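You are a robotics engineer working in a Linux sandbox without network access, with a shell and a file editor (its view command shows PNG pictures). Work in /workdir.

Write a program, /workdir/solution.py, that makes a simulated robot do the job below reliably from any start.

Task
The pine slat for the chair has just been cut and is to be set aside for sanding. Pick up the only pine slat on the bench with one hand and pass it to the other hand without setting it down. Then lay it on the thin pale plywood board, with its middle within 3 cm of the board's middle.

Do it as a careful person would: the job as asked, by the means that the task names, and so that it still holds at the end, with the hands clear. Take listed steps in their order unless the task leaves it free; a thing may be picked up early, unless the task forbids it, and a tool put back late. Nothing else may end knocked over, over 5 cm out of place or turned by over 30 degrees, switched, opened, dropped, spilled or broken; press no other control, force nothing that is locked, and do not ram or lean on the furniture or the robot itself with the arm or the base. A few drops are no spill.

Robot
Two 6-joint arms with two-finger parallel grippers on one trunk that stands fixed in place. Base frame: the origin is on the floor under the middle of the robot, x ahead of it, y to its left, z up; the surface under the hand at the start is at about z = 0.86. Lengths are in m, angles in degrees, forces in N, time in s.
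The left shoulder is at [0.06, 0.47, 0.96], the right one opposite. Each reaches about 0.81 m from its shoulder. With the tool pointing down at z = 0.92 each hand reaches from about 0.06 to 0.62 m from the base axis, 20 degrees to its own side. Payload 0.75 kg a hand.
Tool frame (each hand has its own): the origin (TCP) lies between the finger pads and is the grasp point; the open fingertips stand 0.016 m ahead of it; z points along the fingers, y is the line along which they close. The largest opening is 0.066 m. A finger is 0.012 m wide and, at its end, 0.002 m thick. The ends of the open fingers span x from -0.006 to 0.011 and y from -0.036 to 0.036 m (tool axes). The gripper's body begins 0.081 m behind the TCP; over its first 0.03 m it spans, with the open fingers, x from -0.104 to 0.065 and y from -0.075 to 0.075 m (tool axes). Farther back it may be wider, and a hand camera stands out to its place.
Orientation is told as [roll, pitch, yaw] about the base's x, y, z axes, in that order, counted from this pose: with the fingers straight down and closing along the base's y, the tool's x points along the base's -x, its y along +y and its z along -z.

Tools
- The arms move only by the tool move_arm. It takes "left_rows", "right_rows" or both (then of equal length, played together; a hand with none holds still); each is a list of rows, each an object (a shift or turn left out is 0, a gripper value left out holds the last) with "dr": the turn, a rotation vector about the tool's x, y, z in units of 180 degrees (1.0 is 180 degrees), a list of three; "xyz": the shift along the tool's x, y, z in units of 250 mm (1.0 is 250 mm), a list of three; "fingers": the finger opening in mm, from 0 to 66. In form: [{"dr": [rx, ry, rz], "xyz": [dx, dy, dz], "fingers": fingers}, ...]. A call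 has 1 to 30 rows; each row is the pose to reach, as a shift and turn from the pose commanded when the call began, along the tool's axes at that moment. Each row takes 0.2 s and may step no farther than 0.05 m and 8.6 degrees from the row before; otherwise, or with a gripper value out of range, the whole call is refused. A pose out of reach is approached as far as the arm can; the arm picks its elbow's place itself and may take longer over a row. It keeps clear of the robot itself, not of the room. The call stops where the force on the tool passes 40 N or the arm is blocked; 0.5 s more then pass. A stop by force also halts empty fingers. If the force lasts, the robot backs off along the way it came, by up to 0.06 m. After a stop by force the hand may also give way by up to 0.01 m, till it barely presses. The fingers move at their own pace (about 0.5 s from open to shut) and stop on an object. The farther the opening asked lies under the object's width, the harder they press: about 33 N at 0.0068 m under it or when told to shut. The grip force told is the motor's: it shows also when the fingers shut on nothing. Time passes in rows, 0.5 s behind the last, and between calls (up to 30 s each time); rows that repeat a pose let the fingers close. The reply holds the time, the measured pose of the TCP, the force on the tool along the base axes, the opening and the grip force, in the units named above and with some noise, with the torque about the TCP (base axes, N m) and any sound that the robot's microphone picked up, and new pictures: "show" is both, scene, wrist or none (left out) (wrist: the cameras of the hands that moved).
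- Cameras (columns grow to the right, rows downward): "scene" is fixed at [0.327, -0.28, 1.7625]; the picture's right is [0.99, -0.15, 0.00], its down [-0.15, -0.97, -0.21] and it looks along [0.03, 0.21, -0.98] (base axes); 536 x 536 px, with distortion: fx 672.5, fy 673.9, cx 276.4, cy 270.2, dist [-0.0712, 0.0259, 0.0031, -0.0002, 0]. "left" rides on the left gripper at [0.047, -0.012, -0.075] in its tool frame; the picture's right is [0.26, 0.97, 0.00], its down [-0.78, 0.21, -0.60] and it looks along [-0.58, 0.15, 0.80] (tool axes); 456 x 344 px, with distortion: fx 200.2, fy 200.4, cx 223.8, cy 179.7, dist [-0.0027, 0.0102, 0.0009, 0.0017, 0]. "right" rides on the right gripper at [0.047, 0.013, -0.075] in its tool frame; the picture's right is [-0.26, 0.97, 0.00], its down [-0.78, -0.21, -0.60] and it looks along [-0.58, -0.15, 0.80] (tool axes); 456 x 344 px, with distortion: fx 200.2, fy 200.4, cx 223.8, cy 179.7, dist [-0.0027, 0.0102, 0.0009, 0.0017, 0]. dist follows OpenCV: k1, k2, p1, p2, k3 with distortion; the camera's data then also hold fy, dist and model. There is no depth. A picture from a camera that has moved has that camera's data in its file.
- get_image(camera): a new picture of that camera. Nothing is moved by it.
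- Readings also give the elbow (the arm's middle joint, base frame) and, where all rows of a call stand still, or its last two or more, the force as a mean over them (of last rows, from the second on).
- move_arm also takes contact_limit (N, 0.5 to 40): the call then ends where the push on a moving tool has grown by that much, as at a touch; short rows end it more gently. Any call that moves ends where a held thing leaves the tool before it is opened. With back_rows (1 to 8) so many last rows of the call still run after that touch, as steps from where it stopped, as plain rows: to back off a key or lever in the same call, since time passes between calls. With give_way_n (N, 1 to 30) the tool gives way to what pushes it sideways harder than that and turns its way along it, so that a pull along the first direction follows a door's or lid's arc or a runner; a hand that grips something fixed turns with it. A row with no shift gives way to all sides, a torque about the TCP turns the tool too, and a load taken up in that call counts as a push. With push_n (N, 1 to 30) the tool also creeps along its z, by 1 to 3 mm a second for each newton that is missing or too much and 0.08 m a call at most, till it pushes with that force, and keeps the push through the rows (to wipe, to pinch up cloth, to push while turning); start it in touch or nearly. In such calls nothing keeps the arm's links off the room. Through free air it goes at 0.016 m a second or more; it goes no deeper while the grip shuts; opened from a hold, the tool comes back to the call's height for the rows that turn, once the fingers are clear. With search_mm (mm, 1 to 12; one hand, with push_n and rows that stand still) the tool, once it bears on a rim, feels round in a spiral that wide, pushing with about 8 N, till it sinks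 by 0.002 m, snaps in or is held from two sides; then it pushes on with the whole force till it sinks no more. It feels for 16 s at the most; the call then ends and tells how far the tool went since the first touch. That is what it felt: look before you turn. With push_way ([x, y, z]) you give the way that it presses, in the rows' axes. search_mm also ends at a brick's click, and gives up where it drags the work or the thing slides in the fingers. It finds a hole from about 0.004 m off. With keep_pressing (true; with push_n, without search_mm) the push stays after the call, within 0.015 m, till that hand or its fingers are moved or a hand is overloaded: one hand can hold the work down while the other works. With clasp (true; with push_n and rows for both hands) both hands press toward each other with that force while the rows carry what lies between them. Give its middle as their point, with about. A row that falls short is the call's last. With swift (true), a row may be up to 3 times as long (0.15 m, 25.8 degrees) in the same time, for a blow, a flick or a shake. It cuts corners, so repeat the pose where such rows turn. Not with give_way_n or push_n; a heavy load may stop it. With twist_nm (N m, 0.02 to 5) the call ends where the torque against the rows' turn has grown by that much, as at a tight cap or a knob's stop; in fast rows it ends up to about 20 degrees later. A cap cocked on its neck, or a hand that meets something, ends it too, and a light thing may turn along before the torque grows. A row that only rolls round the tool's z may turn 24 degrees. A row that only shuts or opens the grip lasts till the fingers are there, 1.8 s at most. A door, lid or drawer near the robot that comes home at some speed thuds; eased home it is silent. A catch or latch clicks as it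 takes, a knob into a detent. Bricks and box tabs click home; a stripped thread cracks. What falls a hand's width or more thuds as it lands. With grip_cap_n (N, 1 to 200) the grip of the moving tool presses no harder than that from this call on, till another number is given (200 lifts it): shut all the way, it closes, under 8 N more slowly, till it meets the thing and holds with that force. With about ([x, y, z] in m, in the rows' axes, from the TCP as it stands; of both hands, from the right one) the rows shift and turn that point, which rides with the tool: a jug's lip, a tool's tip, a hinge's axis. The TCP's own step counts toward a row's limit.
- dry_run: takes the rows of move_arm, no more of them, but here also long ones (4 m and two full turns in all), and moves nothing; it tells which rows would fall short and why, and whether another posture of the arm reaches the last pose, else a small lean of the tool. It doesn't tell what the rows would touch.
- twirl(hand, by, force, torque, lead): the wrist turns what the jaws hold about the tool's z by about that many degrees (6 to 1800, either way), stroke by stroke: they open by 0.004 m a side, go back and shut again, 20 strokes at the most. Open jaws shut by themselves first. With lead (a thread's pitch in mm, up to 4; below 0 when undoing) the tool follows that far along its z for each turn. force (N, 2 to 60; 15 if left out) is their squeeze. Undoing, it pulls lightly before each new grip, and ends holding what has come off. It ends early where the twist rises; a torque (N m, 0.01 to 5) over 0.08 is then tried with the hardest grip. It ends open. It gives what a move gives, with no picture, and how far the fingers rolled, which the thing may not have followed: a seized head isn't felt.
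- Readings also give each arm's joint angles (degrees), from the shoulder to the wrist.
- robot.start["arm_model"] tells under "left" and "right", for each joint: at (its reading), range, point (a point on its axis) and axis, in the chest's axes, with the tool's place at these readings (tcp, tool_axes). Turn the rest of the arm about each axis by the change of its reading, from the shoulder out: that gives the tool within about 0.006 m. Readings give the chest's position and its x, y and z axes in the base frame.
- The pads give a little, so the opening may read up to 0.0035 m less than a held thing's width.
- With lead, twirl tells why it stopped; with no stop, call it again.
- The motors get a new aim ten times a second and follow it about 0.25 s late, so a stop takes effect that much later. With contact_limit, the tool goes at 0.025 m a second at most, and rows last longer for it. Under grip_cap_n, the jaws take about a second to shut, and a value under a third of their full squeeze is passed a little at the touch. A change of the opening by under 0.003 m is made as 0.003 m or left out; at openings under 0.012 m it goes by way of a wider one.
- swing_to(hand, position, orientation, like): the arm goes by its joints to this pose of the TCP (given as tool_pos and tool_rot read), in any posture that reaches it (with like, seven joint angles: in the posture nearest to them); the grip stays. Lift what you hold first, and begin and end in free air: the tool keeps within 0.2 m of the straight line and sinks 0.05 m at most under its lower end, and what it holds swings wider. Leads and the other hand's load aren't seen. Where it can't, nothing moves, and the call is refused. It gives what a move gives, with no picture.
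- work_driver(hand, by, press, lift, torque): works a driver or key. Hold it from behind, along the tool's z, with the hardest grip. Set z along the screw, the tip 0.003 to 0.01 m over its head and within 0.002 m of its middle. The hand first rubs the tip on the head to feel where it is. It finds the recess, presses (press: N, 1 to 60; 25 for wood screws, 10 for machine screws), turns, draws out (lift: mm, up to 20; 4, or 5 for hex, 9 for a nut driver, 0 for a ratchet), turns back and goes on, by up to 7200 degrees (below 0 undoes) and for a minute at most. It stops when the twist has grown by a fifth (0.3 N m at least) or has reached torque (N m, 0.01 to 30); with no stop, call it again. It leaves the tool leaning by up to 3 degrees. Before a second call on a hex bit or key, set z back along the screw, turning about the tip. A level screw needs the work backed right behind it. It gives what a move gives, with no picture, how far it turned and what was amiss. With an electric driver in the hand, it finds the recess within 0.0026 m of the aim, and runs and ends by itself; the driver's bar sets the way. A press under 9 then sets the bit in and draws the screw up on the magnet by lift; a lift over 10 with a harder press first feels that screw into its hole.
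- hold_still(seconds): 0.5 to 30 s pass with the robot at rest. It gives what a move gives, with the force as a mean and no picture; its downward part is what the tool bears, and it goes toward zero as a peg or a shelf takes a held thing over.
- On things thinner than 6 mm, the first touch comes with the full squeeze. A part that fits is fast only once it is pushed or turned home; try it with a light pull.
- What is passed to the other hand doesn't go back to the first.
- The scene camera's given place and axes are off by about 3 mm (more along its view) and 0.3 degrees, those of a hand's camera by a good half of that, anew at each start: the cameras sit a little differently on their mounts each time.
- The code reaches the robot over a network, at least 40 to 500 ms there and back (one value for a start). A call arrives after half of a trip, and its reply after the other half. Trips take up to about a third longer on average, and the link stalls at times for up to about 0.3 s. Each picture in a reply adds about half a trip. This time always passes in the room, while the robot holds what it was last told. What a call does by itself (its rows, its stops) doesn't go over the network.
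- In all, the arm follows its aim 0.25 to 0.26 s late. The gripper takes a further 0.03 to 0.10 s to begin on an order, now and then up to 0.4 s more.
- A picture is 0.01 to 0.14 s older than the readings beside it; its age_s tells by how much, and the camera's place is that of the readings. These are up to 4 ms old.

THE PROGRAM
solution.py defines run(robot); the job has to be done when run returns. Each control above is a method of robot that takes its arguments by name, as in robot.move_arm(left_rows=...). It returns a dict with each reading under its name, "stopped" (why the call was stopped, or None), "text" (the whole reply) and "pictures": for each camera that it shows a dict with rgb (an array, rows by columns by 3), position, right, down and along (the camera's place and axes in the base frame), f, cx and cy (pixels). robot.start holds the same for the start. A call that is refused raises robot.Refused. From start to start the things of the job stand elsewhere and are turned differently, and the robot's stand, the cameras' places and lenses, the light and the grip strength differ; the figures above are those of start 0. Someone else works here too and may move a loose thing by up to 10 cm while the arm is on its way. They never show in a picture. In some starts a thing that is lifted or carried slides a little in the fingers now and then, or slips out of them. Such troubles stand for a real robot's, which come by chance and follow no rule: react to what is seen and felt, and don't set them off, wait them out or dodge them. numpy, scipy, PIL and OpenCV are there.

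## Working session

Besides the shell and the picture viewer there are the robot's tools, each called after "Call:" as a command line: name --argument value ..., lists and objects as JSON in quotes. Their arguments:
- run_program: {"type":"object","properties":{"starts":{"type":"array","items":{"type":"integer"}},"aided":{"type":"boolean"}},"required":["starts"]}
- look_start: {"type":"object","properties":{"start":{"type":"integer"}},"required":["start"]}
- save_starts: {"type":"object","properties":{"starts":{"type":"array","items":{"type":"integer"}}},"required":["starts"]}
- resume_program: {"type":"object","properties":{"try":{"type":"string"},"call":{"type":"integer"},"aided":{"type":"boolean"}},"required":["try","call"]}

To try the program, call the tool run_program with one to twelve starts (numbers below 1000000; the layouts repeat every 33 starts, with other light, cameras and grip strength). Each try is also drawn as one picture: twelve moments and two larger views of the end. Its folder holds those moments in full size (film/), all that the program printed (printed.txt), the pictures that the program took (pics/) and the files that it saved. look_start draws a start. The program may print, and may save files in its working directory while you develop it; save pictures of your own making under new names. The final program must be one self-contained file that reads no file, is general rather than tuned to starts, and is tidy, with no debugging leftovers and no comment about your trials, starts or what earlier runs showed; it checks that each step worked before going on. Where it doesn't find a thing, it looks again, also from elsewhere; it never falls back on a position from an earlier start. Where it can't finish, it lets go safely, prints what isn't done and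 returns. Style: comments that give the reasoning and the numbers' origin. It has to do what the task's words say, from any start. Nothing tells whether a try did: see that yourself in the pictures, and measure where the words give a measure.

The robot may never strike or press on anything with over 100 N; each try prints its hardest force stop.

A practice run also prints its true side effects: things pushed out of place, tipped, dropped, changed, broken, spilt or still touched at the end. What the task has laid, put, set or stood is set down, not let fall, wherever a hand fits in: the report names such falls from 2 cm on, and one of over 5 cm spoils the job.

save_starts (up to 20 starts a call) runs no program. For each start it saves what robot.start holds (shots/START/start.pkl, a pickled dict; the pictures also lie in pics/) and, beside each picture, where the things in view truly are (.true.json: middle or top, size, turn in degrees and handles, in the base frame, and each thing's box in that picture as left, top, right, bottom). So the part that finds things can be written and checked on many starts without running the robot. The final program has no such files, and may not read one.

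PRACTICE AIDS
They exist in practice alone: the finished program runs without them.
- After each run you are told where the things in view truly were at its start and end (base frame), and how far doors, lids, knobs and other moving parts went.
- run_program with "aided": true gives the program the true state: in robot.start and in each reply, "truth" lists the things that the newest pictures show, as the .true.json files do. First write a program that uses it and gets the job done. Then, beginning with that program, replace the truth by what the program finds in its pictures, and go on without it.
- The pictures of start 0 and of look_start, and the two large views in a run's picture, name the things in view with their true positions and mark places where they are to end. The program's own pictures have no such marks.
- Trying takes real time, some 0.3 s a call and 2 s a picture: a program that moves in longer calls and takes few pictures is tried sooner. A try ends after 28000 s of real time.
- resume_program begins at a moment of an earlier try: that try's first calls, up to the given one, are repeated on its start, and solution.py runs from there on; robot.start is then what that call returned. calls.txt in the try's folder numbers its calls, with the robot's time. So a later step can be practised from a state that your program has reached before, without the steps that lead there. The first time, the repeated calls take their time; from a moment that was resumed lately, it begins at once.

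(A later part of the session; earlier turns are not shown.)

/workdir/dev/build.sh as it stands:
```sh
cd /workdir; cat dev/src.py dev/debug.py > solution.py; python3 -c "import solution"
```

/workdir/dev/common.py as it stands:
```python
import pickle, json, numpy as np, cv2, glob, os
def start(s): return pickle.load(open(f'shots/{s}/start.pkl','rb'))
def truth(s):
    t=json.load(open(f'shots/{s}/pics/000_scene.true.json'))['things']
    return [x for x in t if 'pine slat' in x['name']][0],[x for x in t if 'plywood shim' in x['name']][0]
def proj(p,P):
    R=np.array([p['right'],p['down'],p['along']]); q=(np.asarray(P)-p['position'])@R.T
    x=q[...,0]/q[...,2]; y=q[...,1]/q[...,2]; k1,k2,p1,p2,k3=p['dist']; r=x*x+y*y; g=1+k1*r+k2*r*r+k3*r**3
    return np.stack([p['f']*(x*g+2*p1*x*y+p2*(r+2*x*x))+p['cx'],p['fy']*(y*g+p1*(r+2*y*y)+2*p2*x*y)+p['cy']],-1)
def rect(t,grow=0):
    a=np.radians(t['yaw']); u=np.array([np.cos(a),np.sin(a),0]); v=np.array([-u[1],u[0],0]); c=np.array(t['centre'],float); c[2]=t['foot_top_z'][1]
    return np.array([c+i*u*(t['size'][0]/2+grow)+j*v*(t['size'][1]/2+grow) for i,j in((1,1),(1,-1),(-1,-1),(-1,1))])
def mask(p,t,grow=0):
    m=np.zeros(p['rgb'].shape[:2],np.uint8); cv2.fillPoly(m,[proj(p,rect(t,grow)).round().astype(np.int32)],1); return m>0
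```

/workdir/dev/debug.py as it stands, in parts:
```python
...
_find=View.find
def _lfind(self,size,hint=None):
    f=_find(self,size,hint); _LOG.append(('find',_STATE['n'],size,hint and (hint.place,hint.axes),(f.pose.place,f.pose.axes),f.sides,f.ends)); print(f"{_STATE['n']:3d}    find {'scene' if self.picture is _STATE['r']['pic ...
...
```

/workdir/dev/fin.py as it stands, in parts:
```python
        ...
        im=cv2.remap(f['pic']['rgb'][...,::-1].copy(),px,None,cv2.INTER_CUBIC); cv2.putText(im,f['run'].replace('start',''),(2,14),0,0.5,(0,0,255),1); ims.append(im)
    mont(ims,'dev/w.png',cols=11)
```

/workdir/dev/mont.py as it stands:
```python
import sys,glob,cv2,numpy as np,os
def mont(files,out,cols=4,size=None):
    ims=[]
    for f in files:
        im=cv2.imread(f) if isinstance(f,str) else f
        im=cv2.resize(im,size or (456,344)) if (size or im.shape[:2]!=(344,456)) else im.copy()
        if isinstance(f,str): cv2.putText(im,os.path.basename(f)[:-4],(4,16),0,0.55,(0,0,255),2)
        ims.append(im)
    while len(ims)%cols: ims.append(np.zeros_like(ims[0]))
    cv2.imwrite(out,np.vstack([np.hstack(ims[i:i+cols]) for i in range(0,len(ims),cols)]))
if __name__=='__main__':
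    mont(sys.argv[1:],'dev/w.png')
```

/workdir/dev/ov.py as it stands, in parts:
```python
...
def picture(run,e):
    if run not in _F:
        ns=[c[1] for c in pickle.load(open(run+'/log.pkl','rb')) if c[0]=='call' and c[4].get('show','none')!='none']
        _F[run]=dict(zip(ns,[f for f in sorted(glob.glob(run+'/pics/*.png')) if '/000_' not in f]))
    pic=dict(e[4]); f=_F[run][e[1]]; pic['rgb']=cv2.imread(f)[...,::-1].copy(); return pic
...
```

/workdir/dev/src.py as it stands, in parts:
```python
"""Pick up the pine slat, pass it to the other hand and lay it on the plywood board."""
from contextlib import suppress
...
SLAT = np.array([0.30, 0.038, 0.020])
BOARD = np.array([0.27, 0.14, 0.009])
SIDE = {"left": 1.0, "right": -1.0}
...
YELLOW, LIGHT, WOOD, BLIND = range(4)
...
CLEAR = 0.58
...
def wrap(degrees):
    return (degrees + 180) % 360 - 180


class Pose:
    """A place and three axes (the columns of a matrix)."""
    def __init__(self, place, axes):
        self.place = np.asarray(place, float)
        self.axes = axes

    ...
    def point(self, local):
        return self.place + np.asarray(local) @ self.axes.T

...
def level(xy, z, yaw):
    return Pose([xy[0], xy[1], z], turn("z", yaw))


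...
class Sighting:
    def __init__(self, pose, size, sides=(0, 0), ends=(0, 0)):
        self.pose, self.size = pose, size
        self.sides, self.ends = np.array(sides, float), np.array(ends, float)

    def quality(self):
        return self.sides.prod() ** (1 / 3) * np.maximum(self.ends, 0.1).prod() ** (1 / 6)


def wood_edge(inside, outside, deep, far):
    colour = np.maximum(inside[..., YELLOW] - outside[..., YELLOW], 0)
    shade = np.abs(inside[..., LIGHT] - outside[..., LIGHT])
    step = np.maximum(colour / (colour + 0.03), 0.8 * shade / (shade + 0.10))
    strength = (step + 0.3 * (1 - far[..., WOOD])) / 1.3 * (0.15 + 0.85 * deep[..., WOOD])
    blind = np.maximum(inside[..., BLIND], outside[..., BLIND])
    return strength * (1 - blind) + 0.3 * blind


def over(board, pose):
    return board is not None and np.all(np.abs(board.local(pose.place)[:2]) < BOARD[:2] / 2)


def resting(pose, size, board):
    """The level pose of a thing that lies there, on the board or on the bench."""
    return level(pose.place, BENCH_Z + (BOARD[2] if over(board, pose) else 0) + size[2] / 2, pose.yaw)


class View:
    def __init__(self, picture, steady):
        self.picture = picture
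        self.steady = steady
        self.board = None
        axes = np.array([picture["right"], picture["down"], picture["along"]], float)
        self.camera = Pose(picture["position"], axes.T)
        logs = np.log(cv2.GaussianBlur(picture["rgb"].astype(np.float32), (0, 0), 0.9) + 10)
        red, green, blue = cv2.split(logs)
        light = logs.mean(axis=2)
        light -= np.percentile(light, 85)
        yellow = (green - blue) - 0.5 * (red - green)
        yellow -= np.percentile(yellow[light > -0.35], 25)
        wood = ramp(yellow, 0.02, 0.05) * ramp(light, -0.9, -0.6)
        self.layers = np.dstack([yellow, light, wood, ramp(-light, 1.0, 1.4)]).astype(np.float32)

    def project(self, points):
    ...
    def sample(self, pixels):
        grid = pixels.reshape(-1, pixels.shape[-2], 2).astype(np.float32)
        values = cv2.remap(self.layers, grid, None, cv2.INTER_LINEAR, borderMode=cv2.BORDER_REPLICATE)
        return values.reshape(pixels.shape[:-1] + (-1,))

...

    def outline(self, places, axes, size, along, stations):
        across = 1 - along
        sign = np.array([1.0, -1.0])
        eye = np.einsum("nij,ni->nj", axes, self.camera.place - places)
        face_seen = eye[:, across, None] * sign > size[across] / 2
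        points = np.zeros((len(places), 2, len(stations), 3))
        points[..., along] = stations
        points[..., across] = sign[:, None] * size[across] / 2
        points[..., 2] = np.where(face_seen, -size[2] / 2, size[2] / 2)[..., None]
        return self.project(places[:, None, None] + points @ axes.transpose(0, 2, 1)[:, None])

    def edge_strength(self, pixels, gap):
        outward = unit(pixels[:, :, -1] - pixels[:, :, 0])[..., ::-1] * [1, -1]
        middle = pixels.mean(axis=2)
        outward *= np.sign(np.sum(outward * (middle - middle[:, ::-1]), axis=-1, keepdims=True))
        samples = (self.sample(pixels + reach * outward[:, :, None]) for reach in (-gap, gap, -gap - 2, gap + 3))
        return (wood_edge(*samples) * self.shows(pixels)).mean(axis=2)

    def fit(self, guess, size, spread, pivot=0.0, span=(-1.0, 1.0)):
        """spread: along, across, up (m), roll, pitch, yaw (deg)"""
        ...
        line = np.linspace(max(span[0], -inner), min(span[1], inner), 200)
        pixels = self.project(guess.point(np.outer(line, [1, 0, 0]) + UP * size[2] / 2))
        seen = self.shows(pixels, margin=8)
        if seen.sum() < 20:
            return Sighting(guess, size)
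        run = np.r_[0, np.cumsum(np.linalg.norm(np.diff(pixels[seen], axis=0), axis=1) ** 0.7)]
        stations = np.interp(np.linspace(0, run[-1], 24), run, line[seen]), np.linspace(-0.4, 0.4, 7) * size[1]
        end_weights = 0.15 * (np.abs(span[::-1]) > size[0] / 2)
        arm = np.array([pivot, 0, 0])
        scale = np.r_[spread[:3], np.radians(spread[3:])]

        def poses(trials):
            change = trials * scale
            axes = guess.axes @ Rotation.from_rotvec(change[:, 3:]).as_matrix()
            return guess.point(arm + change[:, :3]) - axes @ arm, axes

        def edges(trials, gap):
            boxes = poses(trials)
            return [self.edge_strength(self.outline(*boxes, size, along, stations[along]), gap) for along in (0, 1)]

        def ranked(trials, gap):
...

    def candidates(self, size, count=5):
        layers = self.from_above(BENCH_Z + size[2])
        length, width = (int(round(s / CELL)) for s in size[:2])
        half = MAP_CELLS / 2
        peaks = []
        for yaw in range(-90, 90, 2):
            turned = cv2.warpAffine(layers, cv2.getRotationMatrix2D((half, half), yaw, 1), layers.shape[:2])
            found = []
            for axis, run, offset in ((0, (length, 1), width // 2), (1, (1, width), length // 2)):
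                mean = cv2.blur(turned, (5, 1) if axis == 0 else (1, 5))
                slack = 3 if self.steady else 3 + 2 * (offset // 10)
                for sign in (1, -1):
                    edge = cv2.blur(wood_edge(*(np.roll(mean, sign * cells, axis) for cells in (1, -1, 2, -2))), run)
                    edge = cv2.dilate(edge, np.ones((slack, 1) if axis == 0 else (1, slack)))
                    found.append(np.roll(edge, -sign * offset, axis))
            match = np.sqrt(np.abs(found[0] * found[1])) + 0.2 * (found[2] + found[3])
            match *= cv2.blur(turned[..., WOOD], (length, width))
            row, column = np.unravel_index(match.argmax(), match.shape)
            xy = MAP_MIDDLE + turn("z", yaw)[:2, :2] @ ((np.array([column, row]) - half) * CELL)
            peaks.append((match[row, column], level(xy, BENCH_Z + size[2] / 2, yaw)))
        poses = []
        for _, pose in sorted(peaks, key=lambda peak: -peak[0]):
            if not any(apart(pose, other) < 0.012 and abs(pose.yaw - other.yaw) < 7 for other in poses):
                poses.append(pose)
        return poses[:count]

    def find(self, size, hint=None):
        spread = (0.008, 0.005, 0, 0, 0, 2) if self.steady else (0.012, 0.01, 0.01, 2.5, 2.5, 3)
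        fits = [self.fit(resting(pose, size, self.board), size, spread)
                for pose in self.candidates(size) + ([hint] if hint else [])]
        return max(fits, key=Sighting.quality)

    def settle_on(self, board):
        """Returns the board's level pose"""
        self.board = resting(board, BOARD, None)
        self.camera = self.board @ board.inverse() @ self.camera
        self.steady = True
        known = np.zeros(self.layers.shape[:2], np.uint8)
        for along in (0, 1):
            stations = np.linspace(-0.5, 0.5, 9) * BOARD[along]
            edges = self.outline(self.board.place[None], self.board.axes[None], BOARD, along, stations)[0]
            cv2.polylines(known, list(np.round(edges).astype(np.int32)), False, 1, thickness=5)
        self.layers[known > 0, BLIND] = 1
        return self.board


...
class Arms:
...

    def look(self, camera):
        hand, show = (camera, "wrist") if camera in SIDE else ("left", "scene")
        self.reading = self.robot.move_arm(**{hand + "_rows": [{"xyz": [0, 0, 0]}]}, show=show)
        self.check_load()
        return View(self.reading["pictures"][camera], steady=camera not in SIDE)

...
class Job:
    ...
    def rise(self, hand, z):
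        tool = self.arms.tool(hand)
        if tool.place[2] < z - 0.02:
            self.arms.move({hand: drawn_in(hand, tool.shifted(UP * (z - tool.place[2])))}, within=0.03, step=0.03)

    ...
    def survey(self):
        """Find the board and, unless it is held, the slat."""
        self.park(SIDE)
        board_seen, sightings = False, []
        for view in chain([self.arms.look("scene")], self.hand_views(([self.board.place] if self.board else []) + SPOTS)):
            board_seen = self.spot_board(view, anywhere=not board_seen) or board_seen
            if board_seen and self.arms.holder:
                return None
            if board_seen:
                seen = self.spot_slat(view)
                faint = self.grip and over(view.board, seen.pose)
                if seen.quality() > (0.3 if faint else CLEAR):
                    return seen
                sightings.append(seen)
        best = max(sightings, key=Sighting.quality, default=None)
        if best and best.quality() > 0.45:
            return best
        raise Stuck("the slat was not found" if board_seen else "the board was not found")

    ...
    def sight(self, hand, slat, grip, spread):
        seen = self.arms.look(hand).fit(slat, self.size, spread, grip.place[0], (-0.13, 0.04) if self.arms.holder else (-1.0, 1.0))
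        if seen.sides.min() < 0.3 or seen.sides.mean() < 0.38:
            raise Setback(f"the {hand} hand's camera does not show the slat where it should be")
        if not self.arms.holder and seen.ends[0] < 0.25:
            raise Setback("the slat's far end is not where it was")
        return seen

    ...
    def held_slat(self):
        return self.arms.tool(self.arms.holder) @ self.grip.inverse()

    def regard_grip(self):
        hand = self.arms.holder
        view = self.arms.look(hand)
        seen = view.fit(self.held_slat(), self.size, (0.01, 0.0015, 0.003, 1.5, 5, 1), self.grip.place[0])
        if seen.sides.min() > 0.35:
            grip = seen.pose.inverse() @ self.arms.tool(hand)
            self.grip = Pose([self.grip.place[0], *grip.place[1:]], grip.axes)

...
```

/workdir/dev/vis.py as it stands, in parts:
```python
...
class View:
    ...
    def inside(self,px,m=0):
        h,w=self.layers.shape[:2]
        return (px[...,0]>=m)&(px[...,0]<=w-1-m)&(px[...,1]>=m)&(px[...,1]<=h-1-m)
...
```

View /workdir/dev/w.png

```text
read_image /workdir/dev/w.png failed: ret.returncode=1, ret.stderr=b'convert: the picture is 5016x1376 pixels; each side may be at most 4096\n'
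```

```bash
cd /workdir && sed -i "s/mont(ims,'dev\/w.png',cols=11)/mont(ims,'dev\/w.png',cols=13,size=(150,300))/" dev/fin.py && python3 dev/fin.py
```

```text
37
```

View /workdir/dev/w.png

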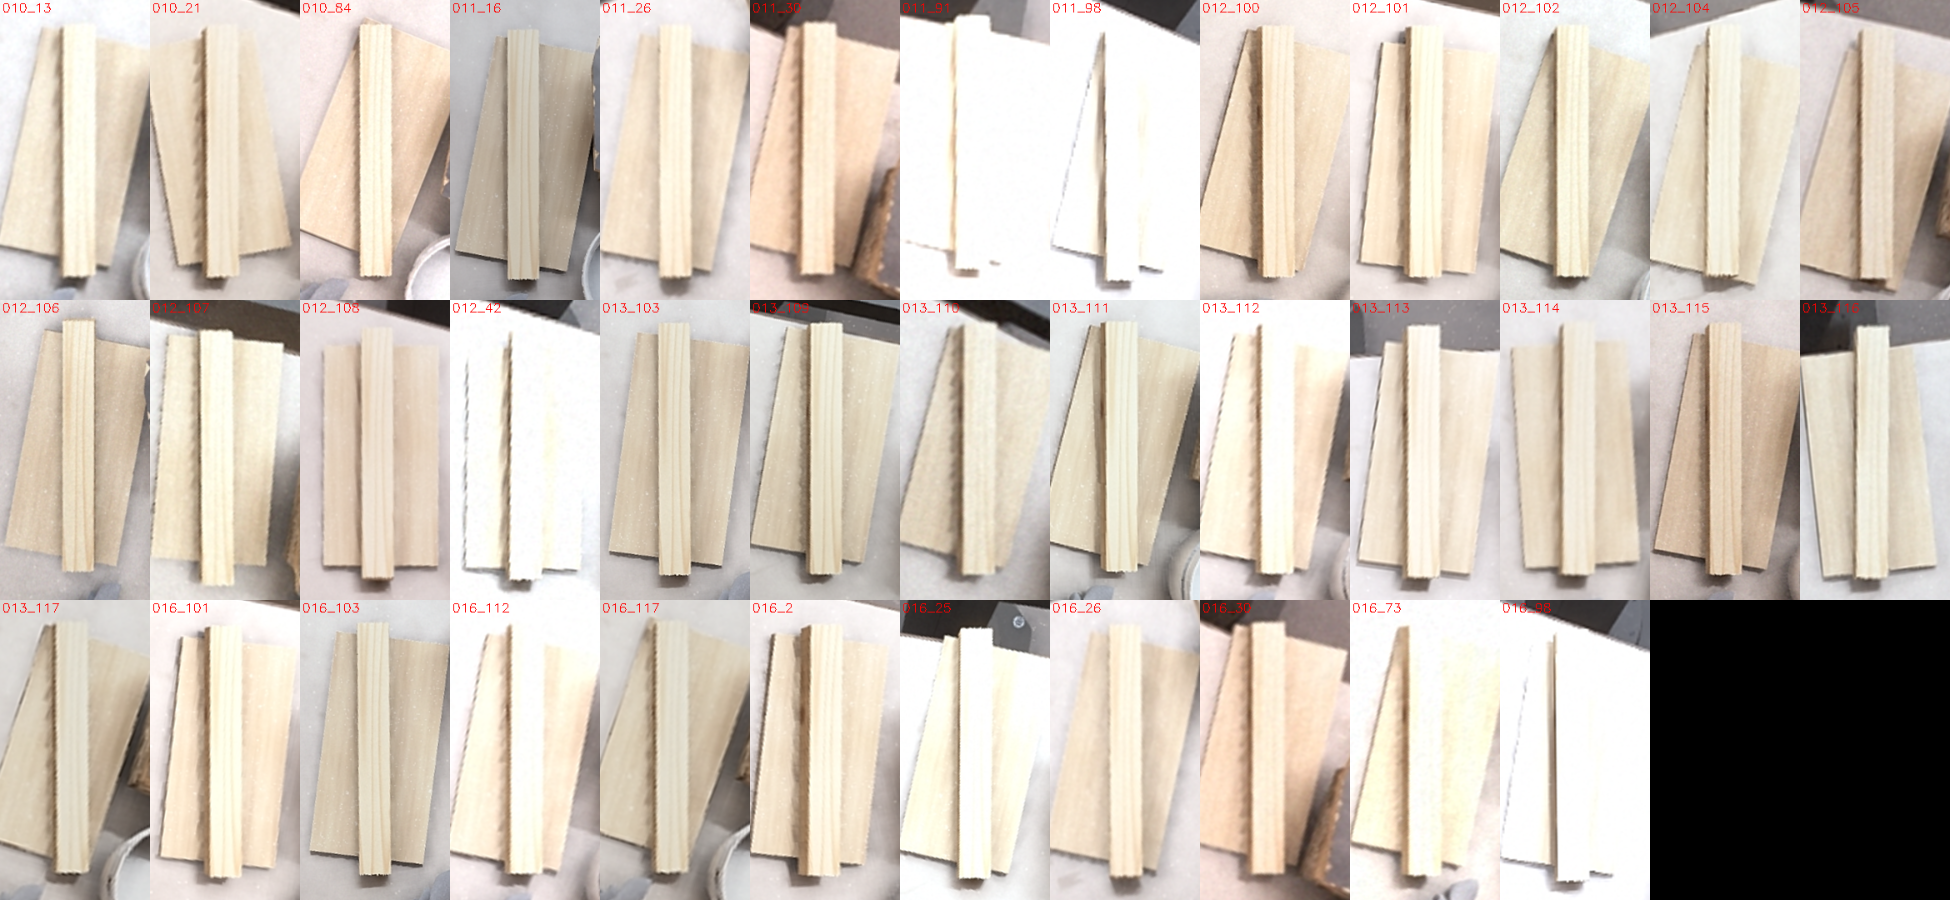

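```bash
cd /workdir && cat > dev/t7.py <<'E'
import sys,pickle; sys.path.insert(0,'dev')
import cv2,numpy as np
from src import *
np.set_printoptions(precision=0,suppress=True,linewidth=200)
F=pickle.load(open('dev/fin.pkl','rb'))
for f in F:
    v=View(f['pic'],True); s=Pose(*f['slat'])
    x,y=np.meshgrid(np.arange(-.12,.12,.002),np.arange(-.05,.0501,.001),indexing='ij')
    px=v.project(s.point(np.dstack([x,y,0*x+.01]))); L=v.sample(px).mean(axis=0)
    d=L[3:,LIGHT]*0; 
    li=L[:,LIGHT]; ye=L[:,YELLOW]
    step=lambda a,i,sg:(a[i-3*sg]-a[i+3*sg])
    best=max(range(-10,11),key=lambda k:np.sqrt(max(step(li,31+k,-1),1e-3)*max(step(li,69+k,1),1e-3)))
    k=best
    print(f['run'].ljust(14),'k',k,'light %.3f %.3f'%(step(li,31+k,-1),step(li,69+k,1)),'yellow %.3f %.3f'%(step(ye,31+k,-1),step(ye,69+k,1)),'wood %.2f'%L[40+k:60+k,WOOD].mean())
E
python3 dev/t7.py; python3 dev/ov.py 011_start91:46,47,48,49,50,51,52,53,54,55,56,57,58 011_start98:50,51,52,53,54,55,56,57,58 raw; grep -n "handview" runs/01[0-6]*/trace.txt | cut -c1-100 | head -50
```

```text
010_start13    k 5 light 0.383 0.119 yellow -0.020 -0.009 wood 1.00
010_start21    k -3 light 0.494 0.071 yellow -0.059 -0.015 wood 1.00
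010_start84    k 0 light 0.474 0.191 yellow 0.008 0.011 wood 1.00
011_start16    k -2 light 0.426 0.214 yellow 0.001 0.001 wood 1.00
011_start26    k 0 light 0.148 0.182 yellow 0.008 -0.001 wood 1.00
011_start30    k -8 light 0.409 0.130 yellow -0.022 0.004 wood 1.00
011_start91    k -3 light 0.137 -0.000 yellow -0.055 0.000 wood 0.00
011_start98    k -4 light 0.420 0.011 yellow -0.045 -0.020 wood 1.00
012_start100   k 3 light 0.720 0.120 yellow -0.065 -0.010 wood 1.00
012_start101   k 1 light 0.605 0.101 yellow -0.043 0.002 wood 1.00
012_start102   k -3 light 0.613 0.153 yellow -0.048 -0.006 wood 1.00
012_start104   k -1 light 0.304 0.101 yellow -0.037 -0.016 wood 1.00
012_start105   k 3 light 0.444 0.129 yellow -0.041 -0.010 wood 1.00
012_start106   k 3 light 0.231 0.333 yellow 0.007 -0.004 wood 1.00
012_start107   k -10 light 0.472 0.122 yellow -0.031 -0.019 wood 1.00
012_start108   k 2 light 0.371 0.138 yellow -0.011 -0.008 wood 1.00
012_start42    k 2 light 0.416 0.012 yellow -0.064 -0.029 wood 0.29
013_start103   k -1 light 0.331 0.253 yellow 0.001 -0.006 wood 1.00
013_start109   k 1 light 0.670 0.145 yellow -0.054 -0.005 wood 1.00
013_start110   k 5 light 0.509 0.076 yellow -0.037 -0.008 wood 1.00
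013_start111   k -4 light 0.616 0.151 yellow -0.072 -0.013 wood 1.00
013_start112   k 3 light 0.390 0.072 yellow -0.051 -0.020 wood 0.91
013_start113   k -2 light 0.478 0.097 yellow -0.050 -0.011 wood 1.00
013_start114   k 4 light 0.381 0.094 yellow -0.040 -0.017 wood 1.00
013_start115   k 0 light 0.690 0.159 yellow -0.051 -0.001 wood 1.00
013_start116   k -3 light 0.361 0.119 yellow -0.022 -0.006 wood 1.00
013_start117   k -4 light 0.409 0.137 yellow -0.047 -0.016 wood 1.00
016_start101   k 0 light 0.600 0.104 yellow -0.042 0.001 wood 1.00
016_start103   k -1 light 0.315 0.242 yellow 0.002 -0.004 wood 1.00
016_start112   k 2 light 0.399 0.051 yellow -0.052 -0.026 wood 0.92
016_start117   k -4 light 0.402 0.113 yellow -0.047 -0.014 wood 1.00
016_start2     k 0 light 0.543 0.076 yellow -0.059 -0.004 wood 1.00
016_start25    k 1 light 0.430 0.062 yellow -0.085 -0.049 wood 0.08
016_start26    k 1 light 0.157 0.178 yellow 0.006 -0.000 wood 1.00
016_start30    k -8 light 0.416 0.132 yellow -0.022 0.003 wood 1.00
016_start73    k 0 light 0.415 0.032 yellow -0.059 -0.044 wood 0.58
016_start98    k -4 light 0.456 0.004 yellow -0.045 -0.010 wood 1.00
runs/010_start42/trace.txt:9:  6 handview  S[0.478, -0.208, 0.87] y-22.0 t0
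runs/010_start42/trace.txt:14:  8 handview  S[0.478, -0.208, 0.87] y-22.0 t0
runs/010_start42/trace.txt:74: 65 handview  S[0.432, 0.025, 0.909] y-175.0 t11
runs/010_start91/trace.txt:8:  5 handview  S[0.47, -0.166, 0.87] y-22.0 t0
runs/011_start42/trace.txt:7:  6 handview  S[0.478, -0.208, 0.87] y-22.0 t0
runs/011_start42/trace.txt:12:  8 handview  S[0.478, -0.208, 0.87] y-22.0 t0
runs/011_start42/trace.txt:41: 33 handview  S[0.479, -0.208, 0.87] y-21.0 t0
runs/011_start42/trace.txt:46: 35 handview  S[0.479, -0.208, 0.87] y-21.0 t0
runs/011_start42/trace.txt:51: 37 handview  S[0.479, -0.208, 0.87] y-21.0 t0
runs/011_start42/trace.txt:76: 58 handview  S[0.481, -0.206, 0.87] y-20.0 t0
runs/011_start42/trace.txt:81: 60 handview  S[0.481, -0.206, 0.87] y-20.0 t0
runs/011_start42/trace.txt:86: 62 handview  S[0.481, -0.206, 0.87] y-20.0 t0
runs/011_start42/trace.txt:119: 93 handview  S[0.438, 0.007, 0.938] y-163.0 t12
runs/011_start42/trace.txt:127: 99 handview  S[0.457, -0.008, 0.879] y-163.0 t1
runs/011_start42/trace.txt:136:106 handview  S[0.413, -0.005, 0.923] y-164.0 t5
runs/011_start42/trace.txt:146:114 handview  S[0.445, 0.007, 0.916] y-165.0 t4
runs/011_start91/trace.txt:6:  5 handview  S[0.47, -0.166, 0.87] y-22.0 t0
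runs/011_start91/trace.txt:11:  7 handview  S[0.47, -0.166, 0.87] y-22.0 t0
runs/011_start91/trace.txt:44: 38 handview  S[0.411, 0.022, 0.926] y-170.0 t7
runs/011_start91/trace.txt:52: 44 handview  S[0.417, 0.007, 0.879] y-169.0 t0
runs/011_start91/trace.txt:62: 51 handview  S[0.417, 0.007, 0.879] y-169.0 t0
runs/011_start98/trace.txt:5:  4 handview  S[0.579, -0.199, 0.87] y-22.0 t0
runs/011_start98/trace.txt:10:  6 handview  S[0.579, -0.199, 0.87] y-22.0 t0
runs/011_start98/trace.txt:15:  8 handview  S[0.579, -0.199, 0.87] y-22.0 t0
runs/011_start98/trace.txt:20: 10 handview  S[0.579, -0.199, 0.87] y-22.0 t0
runs/011_start98/trace.txt:25: 12 handview  S[0.579, -0.199, 0.87] y-22.0 t0
runs/011_start98/trace.txt:62: 47 handview  S[0.429, 0.03, 0.931] y-157.0 t5
runs/011_start98/trace.txt:72: 55 handview  S[0.431, 0.033, 0.879] y-156.0 t0
runs/011_start98/trace.txt:82: 63 handview  S[0.446, 0.019, 0.879] y-157.0 t0
runs/011_start98/trace.txt:92: 70 handview  S[0.445, 0.021, 0.879] y-157.0 t0
runs/011_start98/trace.txt:96: 72 handview  S[0.445, 0.021, 0.879] y-157.0 t0
runs/011_start98/trace.txt:100: 74 handview  S[0.445, 0.021, 0.879] y-157.0 t0
runs/011_start98/trace.txt:104: 76 handview  S[0.445, 0.021, 0.879] y-157.0 t0
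runs/011_start98/trace.txt:108: 78 handview  S[0.445, 0.021, 0.879] y-157.0 t0
runs/011_start98/trace.txt:112: 80 handview  S[0.445, 0.021, 0.879] y-157.0 t0
runs/012_start42/trace.txt:7:  6 handview  S[0.478, -0.208, 0.87] y-22.0 t0
runs/012_start42/trace.txt:12:  8 handview  S[0.478, -0.208, 0.87] y-22.0 t0
runs/012_start42/trace.txt:45: 39 handview  S[0.437, -0.004, 0.926] y-164.0 t9
runs/012_start42/trace.txt:53: 45 handview  S[0.455, -0.007, 0.879] y-163.0 t1
runs/012_start42/trace.txt:63: 52 handview  S[0.451, -0.001, 0.879] y-164.0 t0
runs/016_start25/trace.txt:5:  4 handview  S[0.47, -0.166, 0.87] y-22.0 t0
runs/016_start25/trace.txt:10:  6 handview  S[0.47, -0.166, 0.87] y-22.0 t0
runs/016_start25/trace.txt:43: 37 handview  S[0.416, 0.015, 0.925] y-171.0 t5
runs/016_start25/trace.txt:51: 43 handview  S[0.416, 0.011, 0.879] y-171.0 t1
runs/016_start73/trace.txt:8:  5 handview  S[0.461, -0.144, 0.87] y-22.0 t0
runs/016_start73/trace.txt:13:  7 handview  S[0.461, -0.144, 0.87] y-22.0 t0
runs/016_start73/trace.txt:18:  9 handview  S[0.461, -0.144, 0.87] y-22.0 t0
runs/016_start73/trace.txt:23: 11 handview  S[0.461, -0.144, 0.87] y-22.0 t0
runs/016_start73/trace.txt:28: 13 handview  S[0.461, -0.144, 0.87] y-22.0 t0
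runs/016_start73/trace.txt:63: 46 handview  S[0.476, 0.024, 0.961] y-174.0 t8
```

```bash
cd /workdir && cp dev/src.py dev/src_v3.py && python3 - <<'E'
s=open('dev/src.py').read()
old=s[s.index("def wood_edge("):s.index("def over(")]
new='''def rise(inside, outside, layer, half):
    step = np.maximum(inside[..., layer] - outside[..., layer], 0)
    return step / (step + half)


def unless_blind(strength, inside, outside):
    blind = np.maximum(inside[..., BLIND], outside[..., BLIND])
    return strength * (1 - blind) + 0.3 * blind


def wood_edge(inside, outside, deep, far):
    shade = rise(inside, outside, LIGHT, 0.10) + rise(outside, inside, LIGHT, 0.10)
    step = np.maximum(rise(inside, outside, YELLOW, 0.03), 0.8 * shade)
    strength = (step + 0.3 * (1 - far[..., WOOD])) / 1.3 * (0.15 + 0.85 * deep[..., WOOD])
    return unless_blind(strength, inside, outside)


def top_edge(inside, outside, deep, far):
    colour = rise(inside, outside, YELLOW, 0.03) * deep[..., WOOD] * (1 - far[..., WOOD])
    return unless_blind(np.maximum(colour, rise(inside, outside, LIGHT, 0.06)), inside, outside)


'''
s=s.replace(old,new)
s=s.replace("def outline(self, places, axes, size, along, stations):","def outline(self, places, axes, size, along, stations, top_only=False):")
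s=s.replace("np.where(face_seen, -size[2]","np.where(face_seen & (not top_only), -size[2]")
s=s.replace("def edge_strength(self, pixels, gap):","def edge_strength(self, pixels, gap, measure):")
s=s.replace("return (wood_edge(*samples) * self.shows","return (measure(*samples) * self.shows")
s=s.replace("""            boxes = poses(trials)
            return [self.edge_strength(self.outline(*boxes, size, along, stations[along]), gap) for along in (0, 1)]""",
"""            boxes = poses(trials)
            return [self.edge_strength(self.outline(*boxes, size, along, stations[along], on_wood), gap,
                                       top_edge if on_wood else wood_edge) for along in (0, 1)]""")
s=s.replace("""        arm = np.array([pivot, 0, 0])
""","""        on_wood = size is not BOARD and over(self.board, guess)
        arm = np.array([pivot, 0, 0])
""")
s=s.replace("def candidates(self, size, count=5):","def candidates(self, size, measure, count=5):")
s=s.replace("edge = cv2.blur(wood_edge(*(np.roll","edge = cv2.blur(measure(*(np.roll")
s=s.replace("""        fits = [self.fit(resting(pose, size, self.board), size, spread)
                for pose in self.candidates(size) + ([hint] if hint else [])]
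        return max(fits, key=Sighting.quality)""","""        poses = self.candidates(size, wood_edge) + ([hint] if hint else [])
        if on_board:
            poses += [pose for pose in self.candidates(size, top_edge) if over(self.board, pose)]
        fits = [self.fit(resting(pose, size, self.board), size, spread) for pose in poses]
        return max(fits, key=Sighting.quality)""")
s=s.replace("def find(self, size, hint=None):","def find(self, size, hint=None, on_board=False):")
open('dev/src.py','w').write(s)
E
cat > dev/t8.py <<'E'
import sys,pickle; sys.path.insert(0,'dev')
import cv2,numpy as np
from src import *
from multiprocessing import Pool
np.set_printoptions(precision=0,suppress=True,linewidth=200)
F=pickle.load(open('dev/fin.pkl','rb'))
def one(f):
    v=View(f['pic'],True); s=Pose(*f['slat']); b=Pose(*f['board'])
    sb=v.find(BOARD,b); B=v.settle_on(sb.pose)
    r=v.find(SLAT,None,True); e=(r.pose.place-B.place)-(s.place-b.place)
    h=v.fit(resting(s,SLAT,B),SLAT,(0.008, 0.005, 0, 0, 0, 2)); eh=(h.pose.place-B.place)-(s.place-b.place)
    return f"{f['run']:14s} bq{sb.quality():.2f} nohint q{r.quality():.2f} {r.sides*100} {r.ends*100} e{e[:2]*1000} y{wrap(2*(r.pose.yaw-s.yaw))/2:.1f} | hint q{h.quality():.2f} e{eh[:2]*1000}"
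cv2.setNumThreads(1)
with Pool(os.cpu_count() if 0 else 4) as p: print('\n'.join(p.map(one,F)))
E
sed -i 's/os.cpu_count() if 0 else 4/4/' dev/t8.py; nproc; time python3 dev/t8.py
```

```text
2
010_start13    bq0.67 nohint q0.66 [68. 83.] [89. 30.] e[6. 0.] y-0.6 | hint q0.66 e[ 1. -1.]
010_start21    bq0.66 nohint q0.62 [57. 87.] [82. 30.] e[3. 2.] y-0.2 | hint q0.62 e[3. 2.]
010_start84    bq0.72 nohint q0.68 [70. 83.] [88. 32.] e[1. 0.] y-0.1 | hint q0.68 e[1. 0.]
011_start16    bq0.61 nohint q0.77 [76. 85.] [83. 62.] e[-2.  1.] y-0.1 | hint q0.77 e[-2.  1.]
011_start26    bq0.68 nohint q0.70 [75. 69.] [74. 58.] e[ 3. -1.] y-1.0 | hint q0.69 e[ 2. -1.]
011_start30    bq0.67 nohint q0.66 [66. 85.] [90. 30.] e[5. 2.] y-0.5 | hint q0.66 e[5. 3.]
011_start91    bq0.21 nohint q0.36 [44. 37.] [31. 29.] e[ -16. -540.] y75.3 | hint q0.20 e[-450. -443.]
011_start98    bq0.30 nohint q0.31 [14. 30.] [72. 71.] e[  7. -46.] y-8.6 | hint q0.34 e[ 15. -58.]
012_start100   bq0.67 nohint q0.73 [65. 90.] [81. 53.] e[ 1. -0.] y0.3 | hint q0.73 e[ 1. -0.]
012_start101   bq0.69 nohint q0.71 [63. 88.] [67. 61.] e[1. 0.] y-0.6 | hint q0.71 e[1. 0.]
012_start102   bq0.71 nohint q0.65 [70. 91.] [34. 55.] e[1. 1.] y-0.2 | hint q0.65 e[1. 1.]
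012_start104   bq0.69 nohint q0.65 [64. 80.] [39. 73.] e[-5.  1.] y0.1 | hint q0.64 e[-5.  1.]
012_start105   bq0.69 nohint q0.74 [68. 84.] [57. 87.] e[-3. -3.] y0.1 | hint q0.74 e[-3. -3.]
012_start106   bq0.66 nohint q0.79 [82. 78.] [78. 77.] e[-1.  1.] y-0.1 | hint q0.79 e[-1.  1.]
012_start107   bq0.67 nohint q0.67 [67. 85.] [45. 63.] e[-4. -1.] y0.1 | hint q0.67 e[-4. -1.]
012_start108   bq0.67 nohint q0.75 [68. 84.] [92. 59.] e[ 0. -0.] y0.2 | hint q0.75 e[ 0. -0.]
012_start42    bq0.37 nohint q0.43 [56. 42.] [27. 42.] e[ 438. -187.] y72.4 | hint q0.36 e[ 35. -94.]
013_start103   bq0.69 nohint q0.79 [77. 83.] [90. 66.] e[1. 1.] y0.3 | hint q0.79 e[1. 1.]
013_start109   bq0.68 nohint q0.77 [68. 88.] [82. 71.] e[-0. -1.] y-0.8 | hint q0.77 e[-0. -1.]
013_start110   bq0.67 nohint q0.66 [60. 88.] [63. 45.] e[ 0. -0.] y-1.1 | hint q0.65 e[ 0. -0.]
013_start111   bq0.68 nohint q0.76 [70. 89.] [84. 59.] e[ 0. -0.] y-0.0 | hint q0.76 e[-0. -0.]
013_start112   bq0.64 nohint q0.51 [56. 82.] [62. 14.] e[ 3. -0.] y1.0 | hint q0.50 e[3. 0.]
013_start113   bq0.68 nohint q0.65 [64. 85.] [30. 89.] e[-6.  0.] y-0.1 | hint q0.65 e[-6.  0.]
013_start114   bq0.67 nohint q0.60 [62. 84.] [56. 32.] e[ 2. -0.] y-0.4 | hint q0.61 e[ 2. -1.]
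013_start115   bq0.68 nohint q0.76 [71. 88.] [81. 63.] e[-0. -1.] y0.2 | hint q0.77 e[-0. -1.]
013_start116   bq0.69 nohint q0.66 [69. 81.] [30. 91.] e[-7.  1.] y-0.2 | hint q0.66 e[-3.  1.]
013_start117   bq0.67 nohint q0.61 [64. 85.] [55. 30.] e[3. 3.] y-0.9 | hint q0.60 e[3. 3.]
016_start101   bq0.69 nohint q0.73 [62. 86.] [83. 66.] e[ 0. -1.] y0.1 | hint q0.73 e[-0. -1.]
016_start103   bq0.70 nohint q0.78 [76. 82.] [90. 66.] e[ 0. -0.] y0.9 | hint q0.78 e[1. 0.]
016_start112   bq0.65 nohint q0.48 [52. 84.] [68.  7.] e[ 4. -1.] y-0.7 | hint q0.48 e[ 4. -1.]
016_start117   bq0.69 nohint q0.64 [62. 83.] [87. 30.] e[1. 1.] y-0.6 | hint q0.64 e[1. 1.]
016_start2     bq0.65 nohint q0.71 [57. 86.] [81. 66.] e[ 2. -1.] y-1.3 | hint q0.71 e[ 1. -0.]
016_start25    bq0.51 nohint q0.38 [25. 34.] [76. 58.] e[ 1. -6.] y4.0 | hint q0.71 e[0. 1.]
016_start26    bq0.68 nohint q0.65 [75. 71.] [79. 36.] e[ 3. -1.] y-0.3 | hint q0.65 e[ 3. -1.]
016_start30    bq0.68 nohint q0.66 [65. 85.] [90. 30.] e[4. 1.] y-0.0 | hint q0.66 e[4. 1.]
016_start73    bq0.67 nohint q0.55 [39. 85.] [84. 30.] e[ 1. -1.] y-0.5 | hint q0.55 e[ 1. -1.]
016_start98    bq0.30 nohint q0.41 [42. 53.] [24. 41.] e[ 409. -125.] y68.7 | hint q0.37 e[ 11. -51.]
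real	3m28.856s
user	6m19.892s
sys	0m6.335s
```

```bash
cd /workdir && python3 - <<'E'
s=open('dev/src.py').read()
old=s[s.index("        known = np.zeros(self.layers.shape[:2], np.uint8)"):s.index("        return self.board\n")]
new='''        corners = self.project(self.board.point(BOARD / 2 * [[1, 1, 1], [1, -1, 1], [-1, -1, 1], [-1, 1, 1]]))
        face, rim = np.zeros((2, *self.layers.shape[:2]), np.uint8)
        cv2.fillConvexPoly(face, np.round(corners).astype(np.int32), 1)
        for along in (0, 1):
            stations = np.linspace(-0.5, 0.5, 9) * BOARD[along]
            edges = self.outline(self.board.place[None], self.board.axes[None], BOARD, along, stations)[0]
            cv2.polylines(rim, list(np.round(edges).astype(np.int32)), False, 1, thickness=5)
        self.layers[face > 0, WOOD] = 1
        self.layers[rim > 0, BLIND] = 1
'''
s=s.replace(old,new)
open('dev/src.py','w').write(s)
E
cat > dev/t9.py <<'E'
import sys,pickle,glob; sys.path.insert(0,'dev')
import cv2,numpy as np
from src import *
from ov import picture
from common import start,truth
from multiprocessing import Pool
np.set_printoptions(precision=0,suppress=True,linewidth=200)
F=pickle.load(open('dev/fin.pkl','rb'))
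def one(a):
    kind,x=a
    if kind=='fin':
        f=[f for f in F if f['run']==x][0]; v=View(f['pic'],True); s=Pose(*f['slat']); b=Pose(*f['board']); hint=None
    elif kind=='empty':
        run=sorted(glob.glob(f'runs/{x}'))[-1]; log=pickle.load(open(run+'/log.pkl','rb'))
        e=[e for e in log if e[0]=='fit'][0]; v=View(picture(run,e),True); t=[c for c in log if c[0]=='call' and c[1]==e[1]][0][5]['truth']
        bb=[q for q in t if 'plywood shim' in q['name']][0]; b=level(bb['centre'],.8645,bb['yaw']%180-90)
        sb=v.find(BOARD,b); B=v.settle_on(sb.pose); sp=(0.008, 0.005, 0, 0, 0, 2)
        poses=[p for p in v.candidates(SLAT,top_edge) if over(B,p)]+[level(B.place,0,B.yaw+k) for k in (0,12)]
        r=max((v.fit(resting(p,SLAT,B),SLAT,sp) for p in poses),key=Sighting.quality)
        return f"empty {x} bq{sb.quality():.2f} n{len(poses)} q{r.quality():.2f} {r.sides*100} {r.ends*100}"
    else:
        rn,n=x; run='runs/'+rn; log=pickle.load(open(run+'/log.pkl','rb'))
        e=[e for e in log if e[0]=='fit' and e[1]==n][0]; v=View(picture(run,e),False); t=[c for c in log if c[0]=='call' and c[1]==n][0][5]['truth']
        ss=[q for q in t if 'pine slat' in q['name']][0]; bb=[q for q in t if 'plywood shim' in q['name']][0]
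        s=level(ss['centre'],.879,ss['yaw']); b=level(bb['centre'],.8645,bb['yaw']%180-90); hint=None
        v.camera=Pose(v.picture['position'],v.camera.axes)
    sb=v.find(BOARD,b); B=v.settle_on(sb.pose)
    r=v.find(SLAT,hint,True); e=(r.pose.place-B.place)-(s.place-b.place)
    return f"{x} bq{sb.quality():.2f} nohint q{r.quality():.2f} {r.sides*100} {r.ends*100} e{e[:2]*1000} y{wrap(2*(r.pose.yaw-s.yaw))/2:.1f}"
cv2.setNumThreads(1)
J=[('fin','016_start25'),('fin','016_start73'),('fin','016_start112')]+[('hand',x) for x in (('011_start91',51),('011_start98',63),('011_start98',70),('012_start42',52),('016_start25',43),('016_start73',53))]
J+=[('empty',f'016_start{k}') for k in (117,112,103,25,73,26,30,2)]+[('empty',f'013_start{k}') for k in (109,110,111,113,114,115)]
with Pool(2) as p: print('\n'.join(p.map(one,J,1)))
E
time python3 dev/t9.py
```

```text
016_start25 bq0.51 nohint q0.71 [51. 85.] [86. 85.] e[0. 1.] y-0.6
016_start73 bq0.67 nohint q0.55 [39. 85.] [84. 30.] e[ 1. -1.] y-0.5
016_start112 bq0.65 nohint q0.48 [52. 84.] [68.  7.] e[ 4. -1.] y-0.7
('011_start91', 51) bq0.67 nohint q0.65 [43. 86.] [69. 76.] e[ 1. -2.] y-2.6
('011_start98', 63) bq0.58 nohint q0.55 [48. 75.] [68. 30.] e[-0. -1.] y-0.4
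('011_start98', 70) bq0.48 nohint q0.45 [30. 87.] [34. 37.] e[ 2. -1.] y0.3
('012_start42', 52) bq0.67 nohint q0.68 [51. 88.] [73. 67.] e[-0. -2.] y-1.7
('016_start25', 43) bq0.57 nohint q0.52 [28. 72.] [70. 70.] e[ 0. -2.] y0.1
('016_start73', 53) bq0.59 nohint q0.50 [35. 66.] [92. 30.] e[ 7. -1.] y3.2
empty 016_start117 bq0.73 n2 q0.30 [38. 16.] [59. 30.]
empty 016_start112 bq0.68 n2 q0.25 [31. 12.] [61. 30.]
empty 016_start103 bq0.76 n5 q0.27 [29. 20.] [42. 30.]
empty 016_start25 bq0.42 n6 q0.23 [26. 18.] [ 2. 69.]
empty 016_start73 bq0.65 n3 q0.30 [25. 25.] [64. 30.]
empty 016_start26 bq0.75 n2 q0.19 [19. 22.] [30.  1.]
empty 016_start30 bq0.73 n2 q0.21 [26. 13.] [30. 26.]
empty 016_start2 bq0.75 n3 q0.30 [31. 18.] [30. 85.]
empty 013_start109 bq0.75 n5 q0.26 [24. 30.] [ 0. 62.]
empty 013_start110 bq0.72 n3 q0.27 [24. 30.] [ 0. 82.]
empty 013_start111 bq0.75 n4 q0.28 [35. 15.] [62. 30.]
empty 013_start113 bq0.74 n2 q0.18 [19. 15.] [30. 11.]
empty 013_start114 bq0.73 n2 q0.19 [26. 16.] [30.  4.]
empty 013_start115 bq0.77 n5 q0.31 [34. 22.] [53. 30.]
real	1m19.817s
user	2m24.928s
sys	0m12.085s
```

```bash
cd /workdir && python3 - <<'E'
s=open('dev/src.py').read()
s=s.replace("def find(self, size, hint=None, on_board=False):","def find(self, size, hint=None):")
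s=s.replace("        if on_board:\n","        if self.board and size is not BOARD:\n")
s=s.replace("""                faint = self.grip and over(view.board, seen.pose)
                if seen.quality() > (0.3 if faint else CLEAR):""","""                if seen.quality() > (0.42 if over(view.board, seen.pose) else CLEAR):""")
s=s.replace("""    def look(self, camera):
""","""    def look(self, camera, board=None):
""")
s=s.replace("""View(self.reading["pictures"][camera], steady=camera not in SIDE)""","""View(self.reading["pictures"][camera], camera not in SIDE, board)""")
s=s.replace("""    def __init__(self, picture, steady):
        self.picture = picture
        self.steady = steady
        self.board = None
""","""    def __init__(self, picture, steady, board=None):
        self.picture = picture
        self.steady = steady
        self.board = board
""")
s=s.replace("seen = self.arms.look(hand).fit(slat, self.size, spread,","seen = self.arms.look(hand, self.board).fit(slat, self.size, spread,")
s=s.replace("        view = self.arms.look(hand)\n        seen = view.fit(self.held_slat()","        view = self.arms.look(hand, self.board)\n        seen = view.fit(self.held_slat()")
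open('dev/src.py','w').write(s)
d=open('dev/debug.py').read()
d=d.replace("def _lfind(self,size,hint=None):","def _lfind(self,size,hint=None):")
open('dev/debug.py','w').write(d)
E
sed -i 's/v.find(SLAT,hint,True)/v.find(SLAT,hint)/; ' dev/t9.py; sed -i 's/v.find(SLAT,None,True)/v.find(SLAT,None)/' dev/t8.py; sh dev/build.sh; sed -n '/def survey/,/# -- gripping/p' dev/src.py
```

```text
    def survey(self):
        """Find the board and, unless it is held, the slat."""
        self.park(SIDE)
        board_seen, sightings = False, []
        for view in chain([self.arms.look("scene")], self.hand_views(([self.board.place] if self.board else []) + SPOTS)):
            board_seen = self.spot_board(view, anywhere=not board_seen) or board_seen
            if board_seen and self.arms.holder:
                return None
            if board_seen:
                seen = self.spot_slat(view)
                if seen.quality() > (0.42 if over(view.board, seen.pose) else CLEAR):
                    return seen
                sightings.append(seen)
        best = max(sightings, key=Sighting.quality, default=None)
        if best and best.quality() > 0.45:
            return best
        raise Stuck("the slat was not found" if board_seen else "the board was not found")

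    # -- gripping
```

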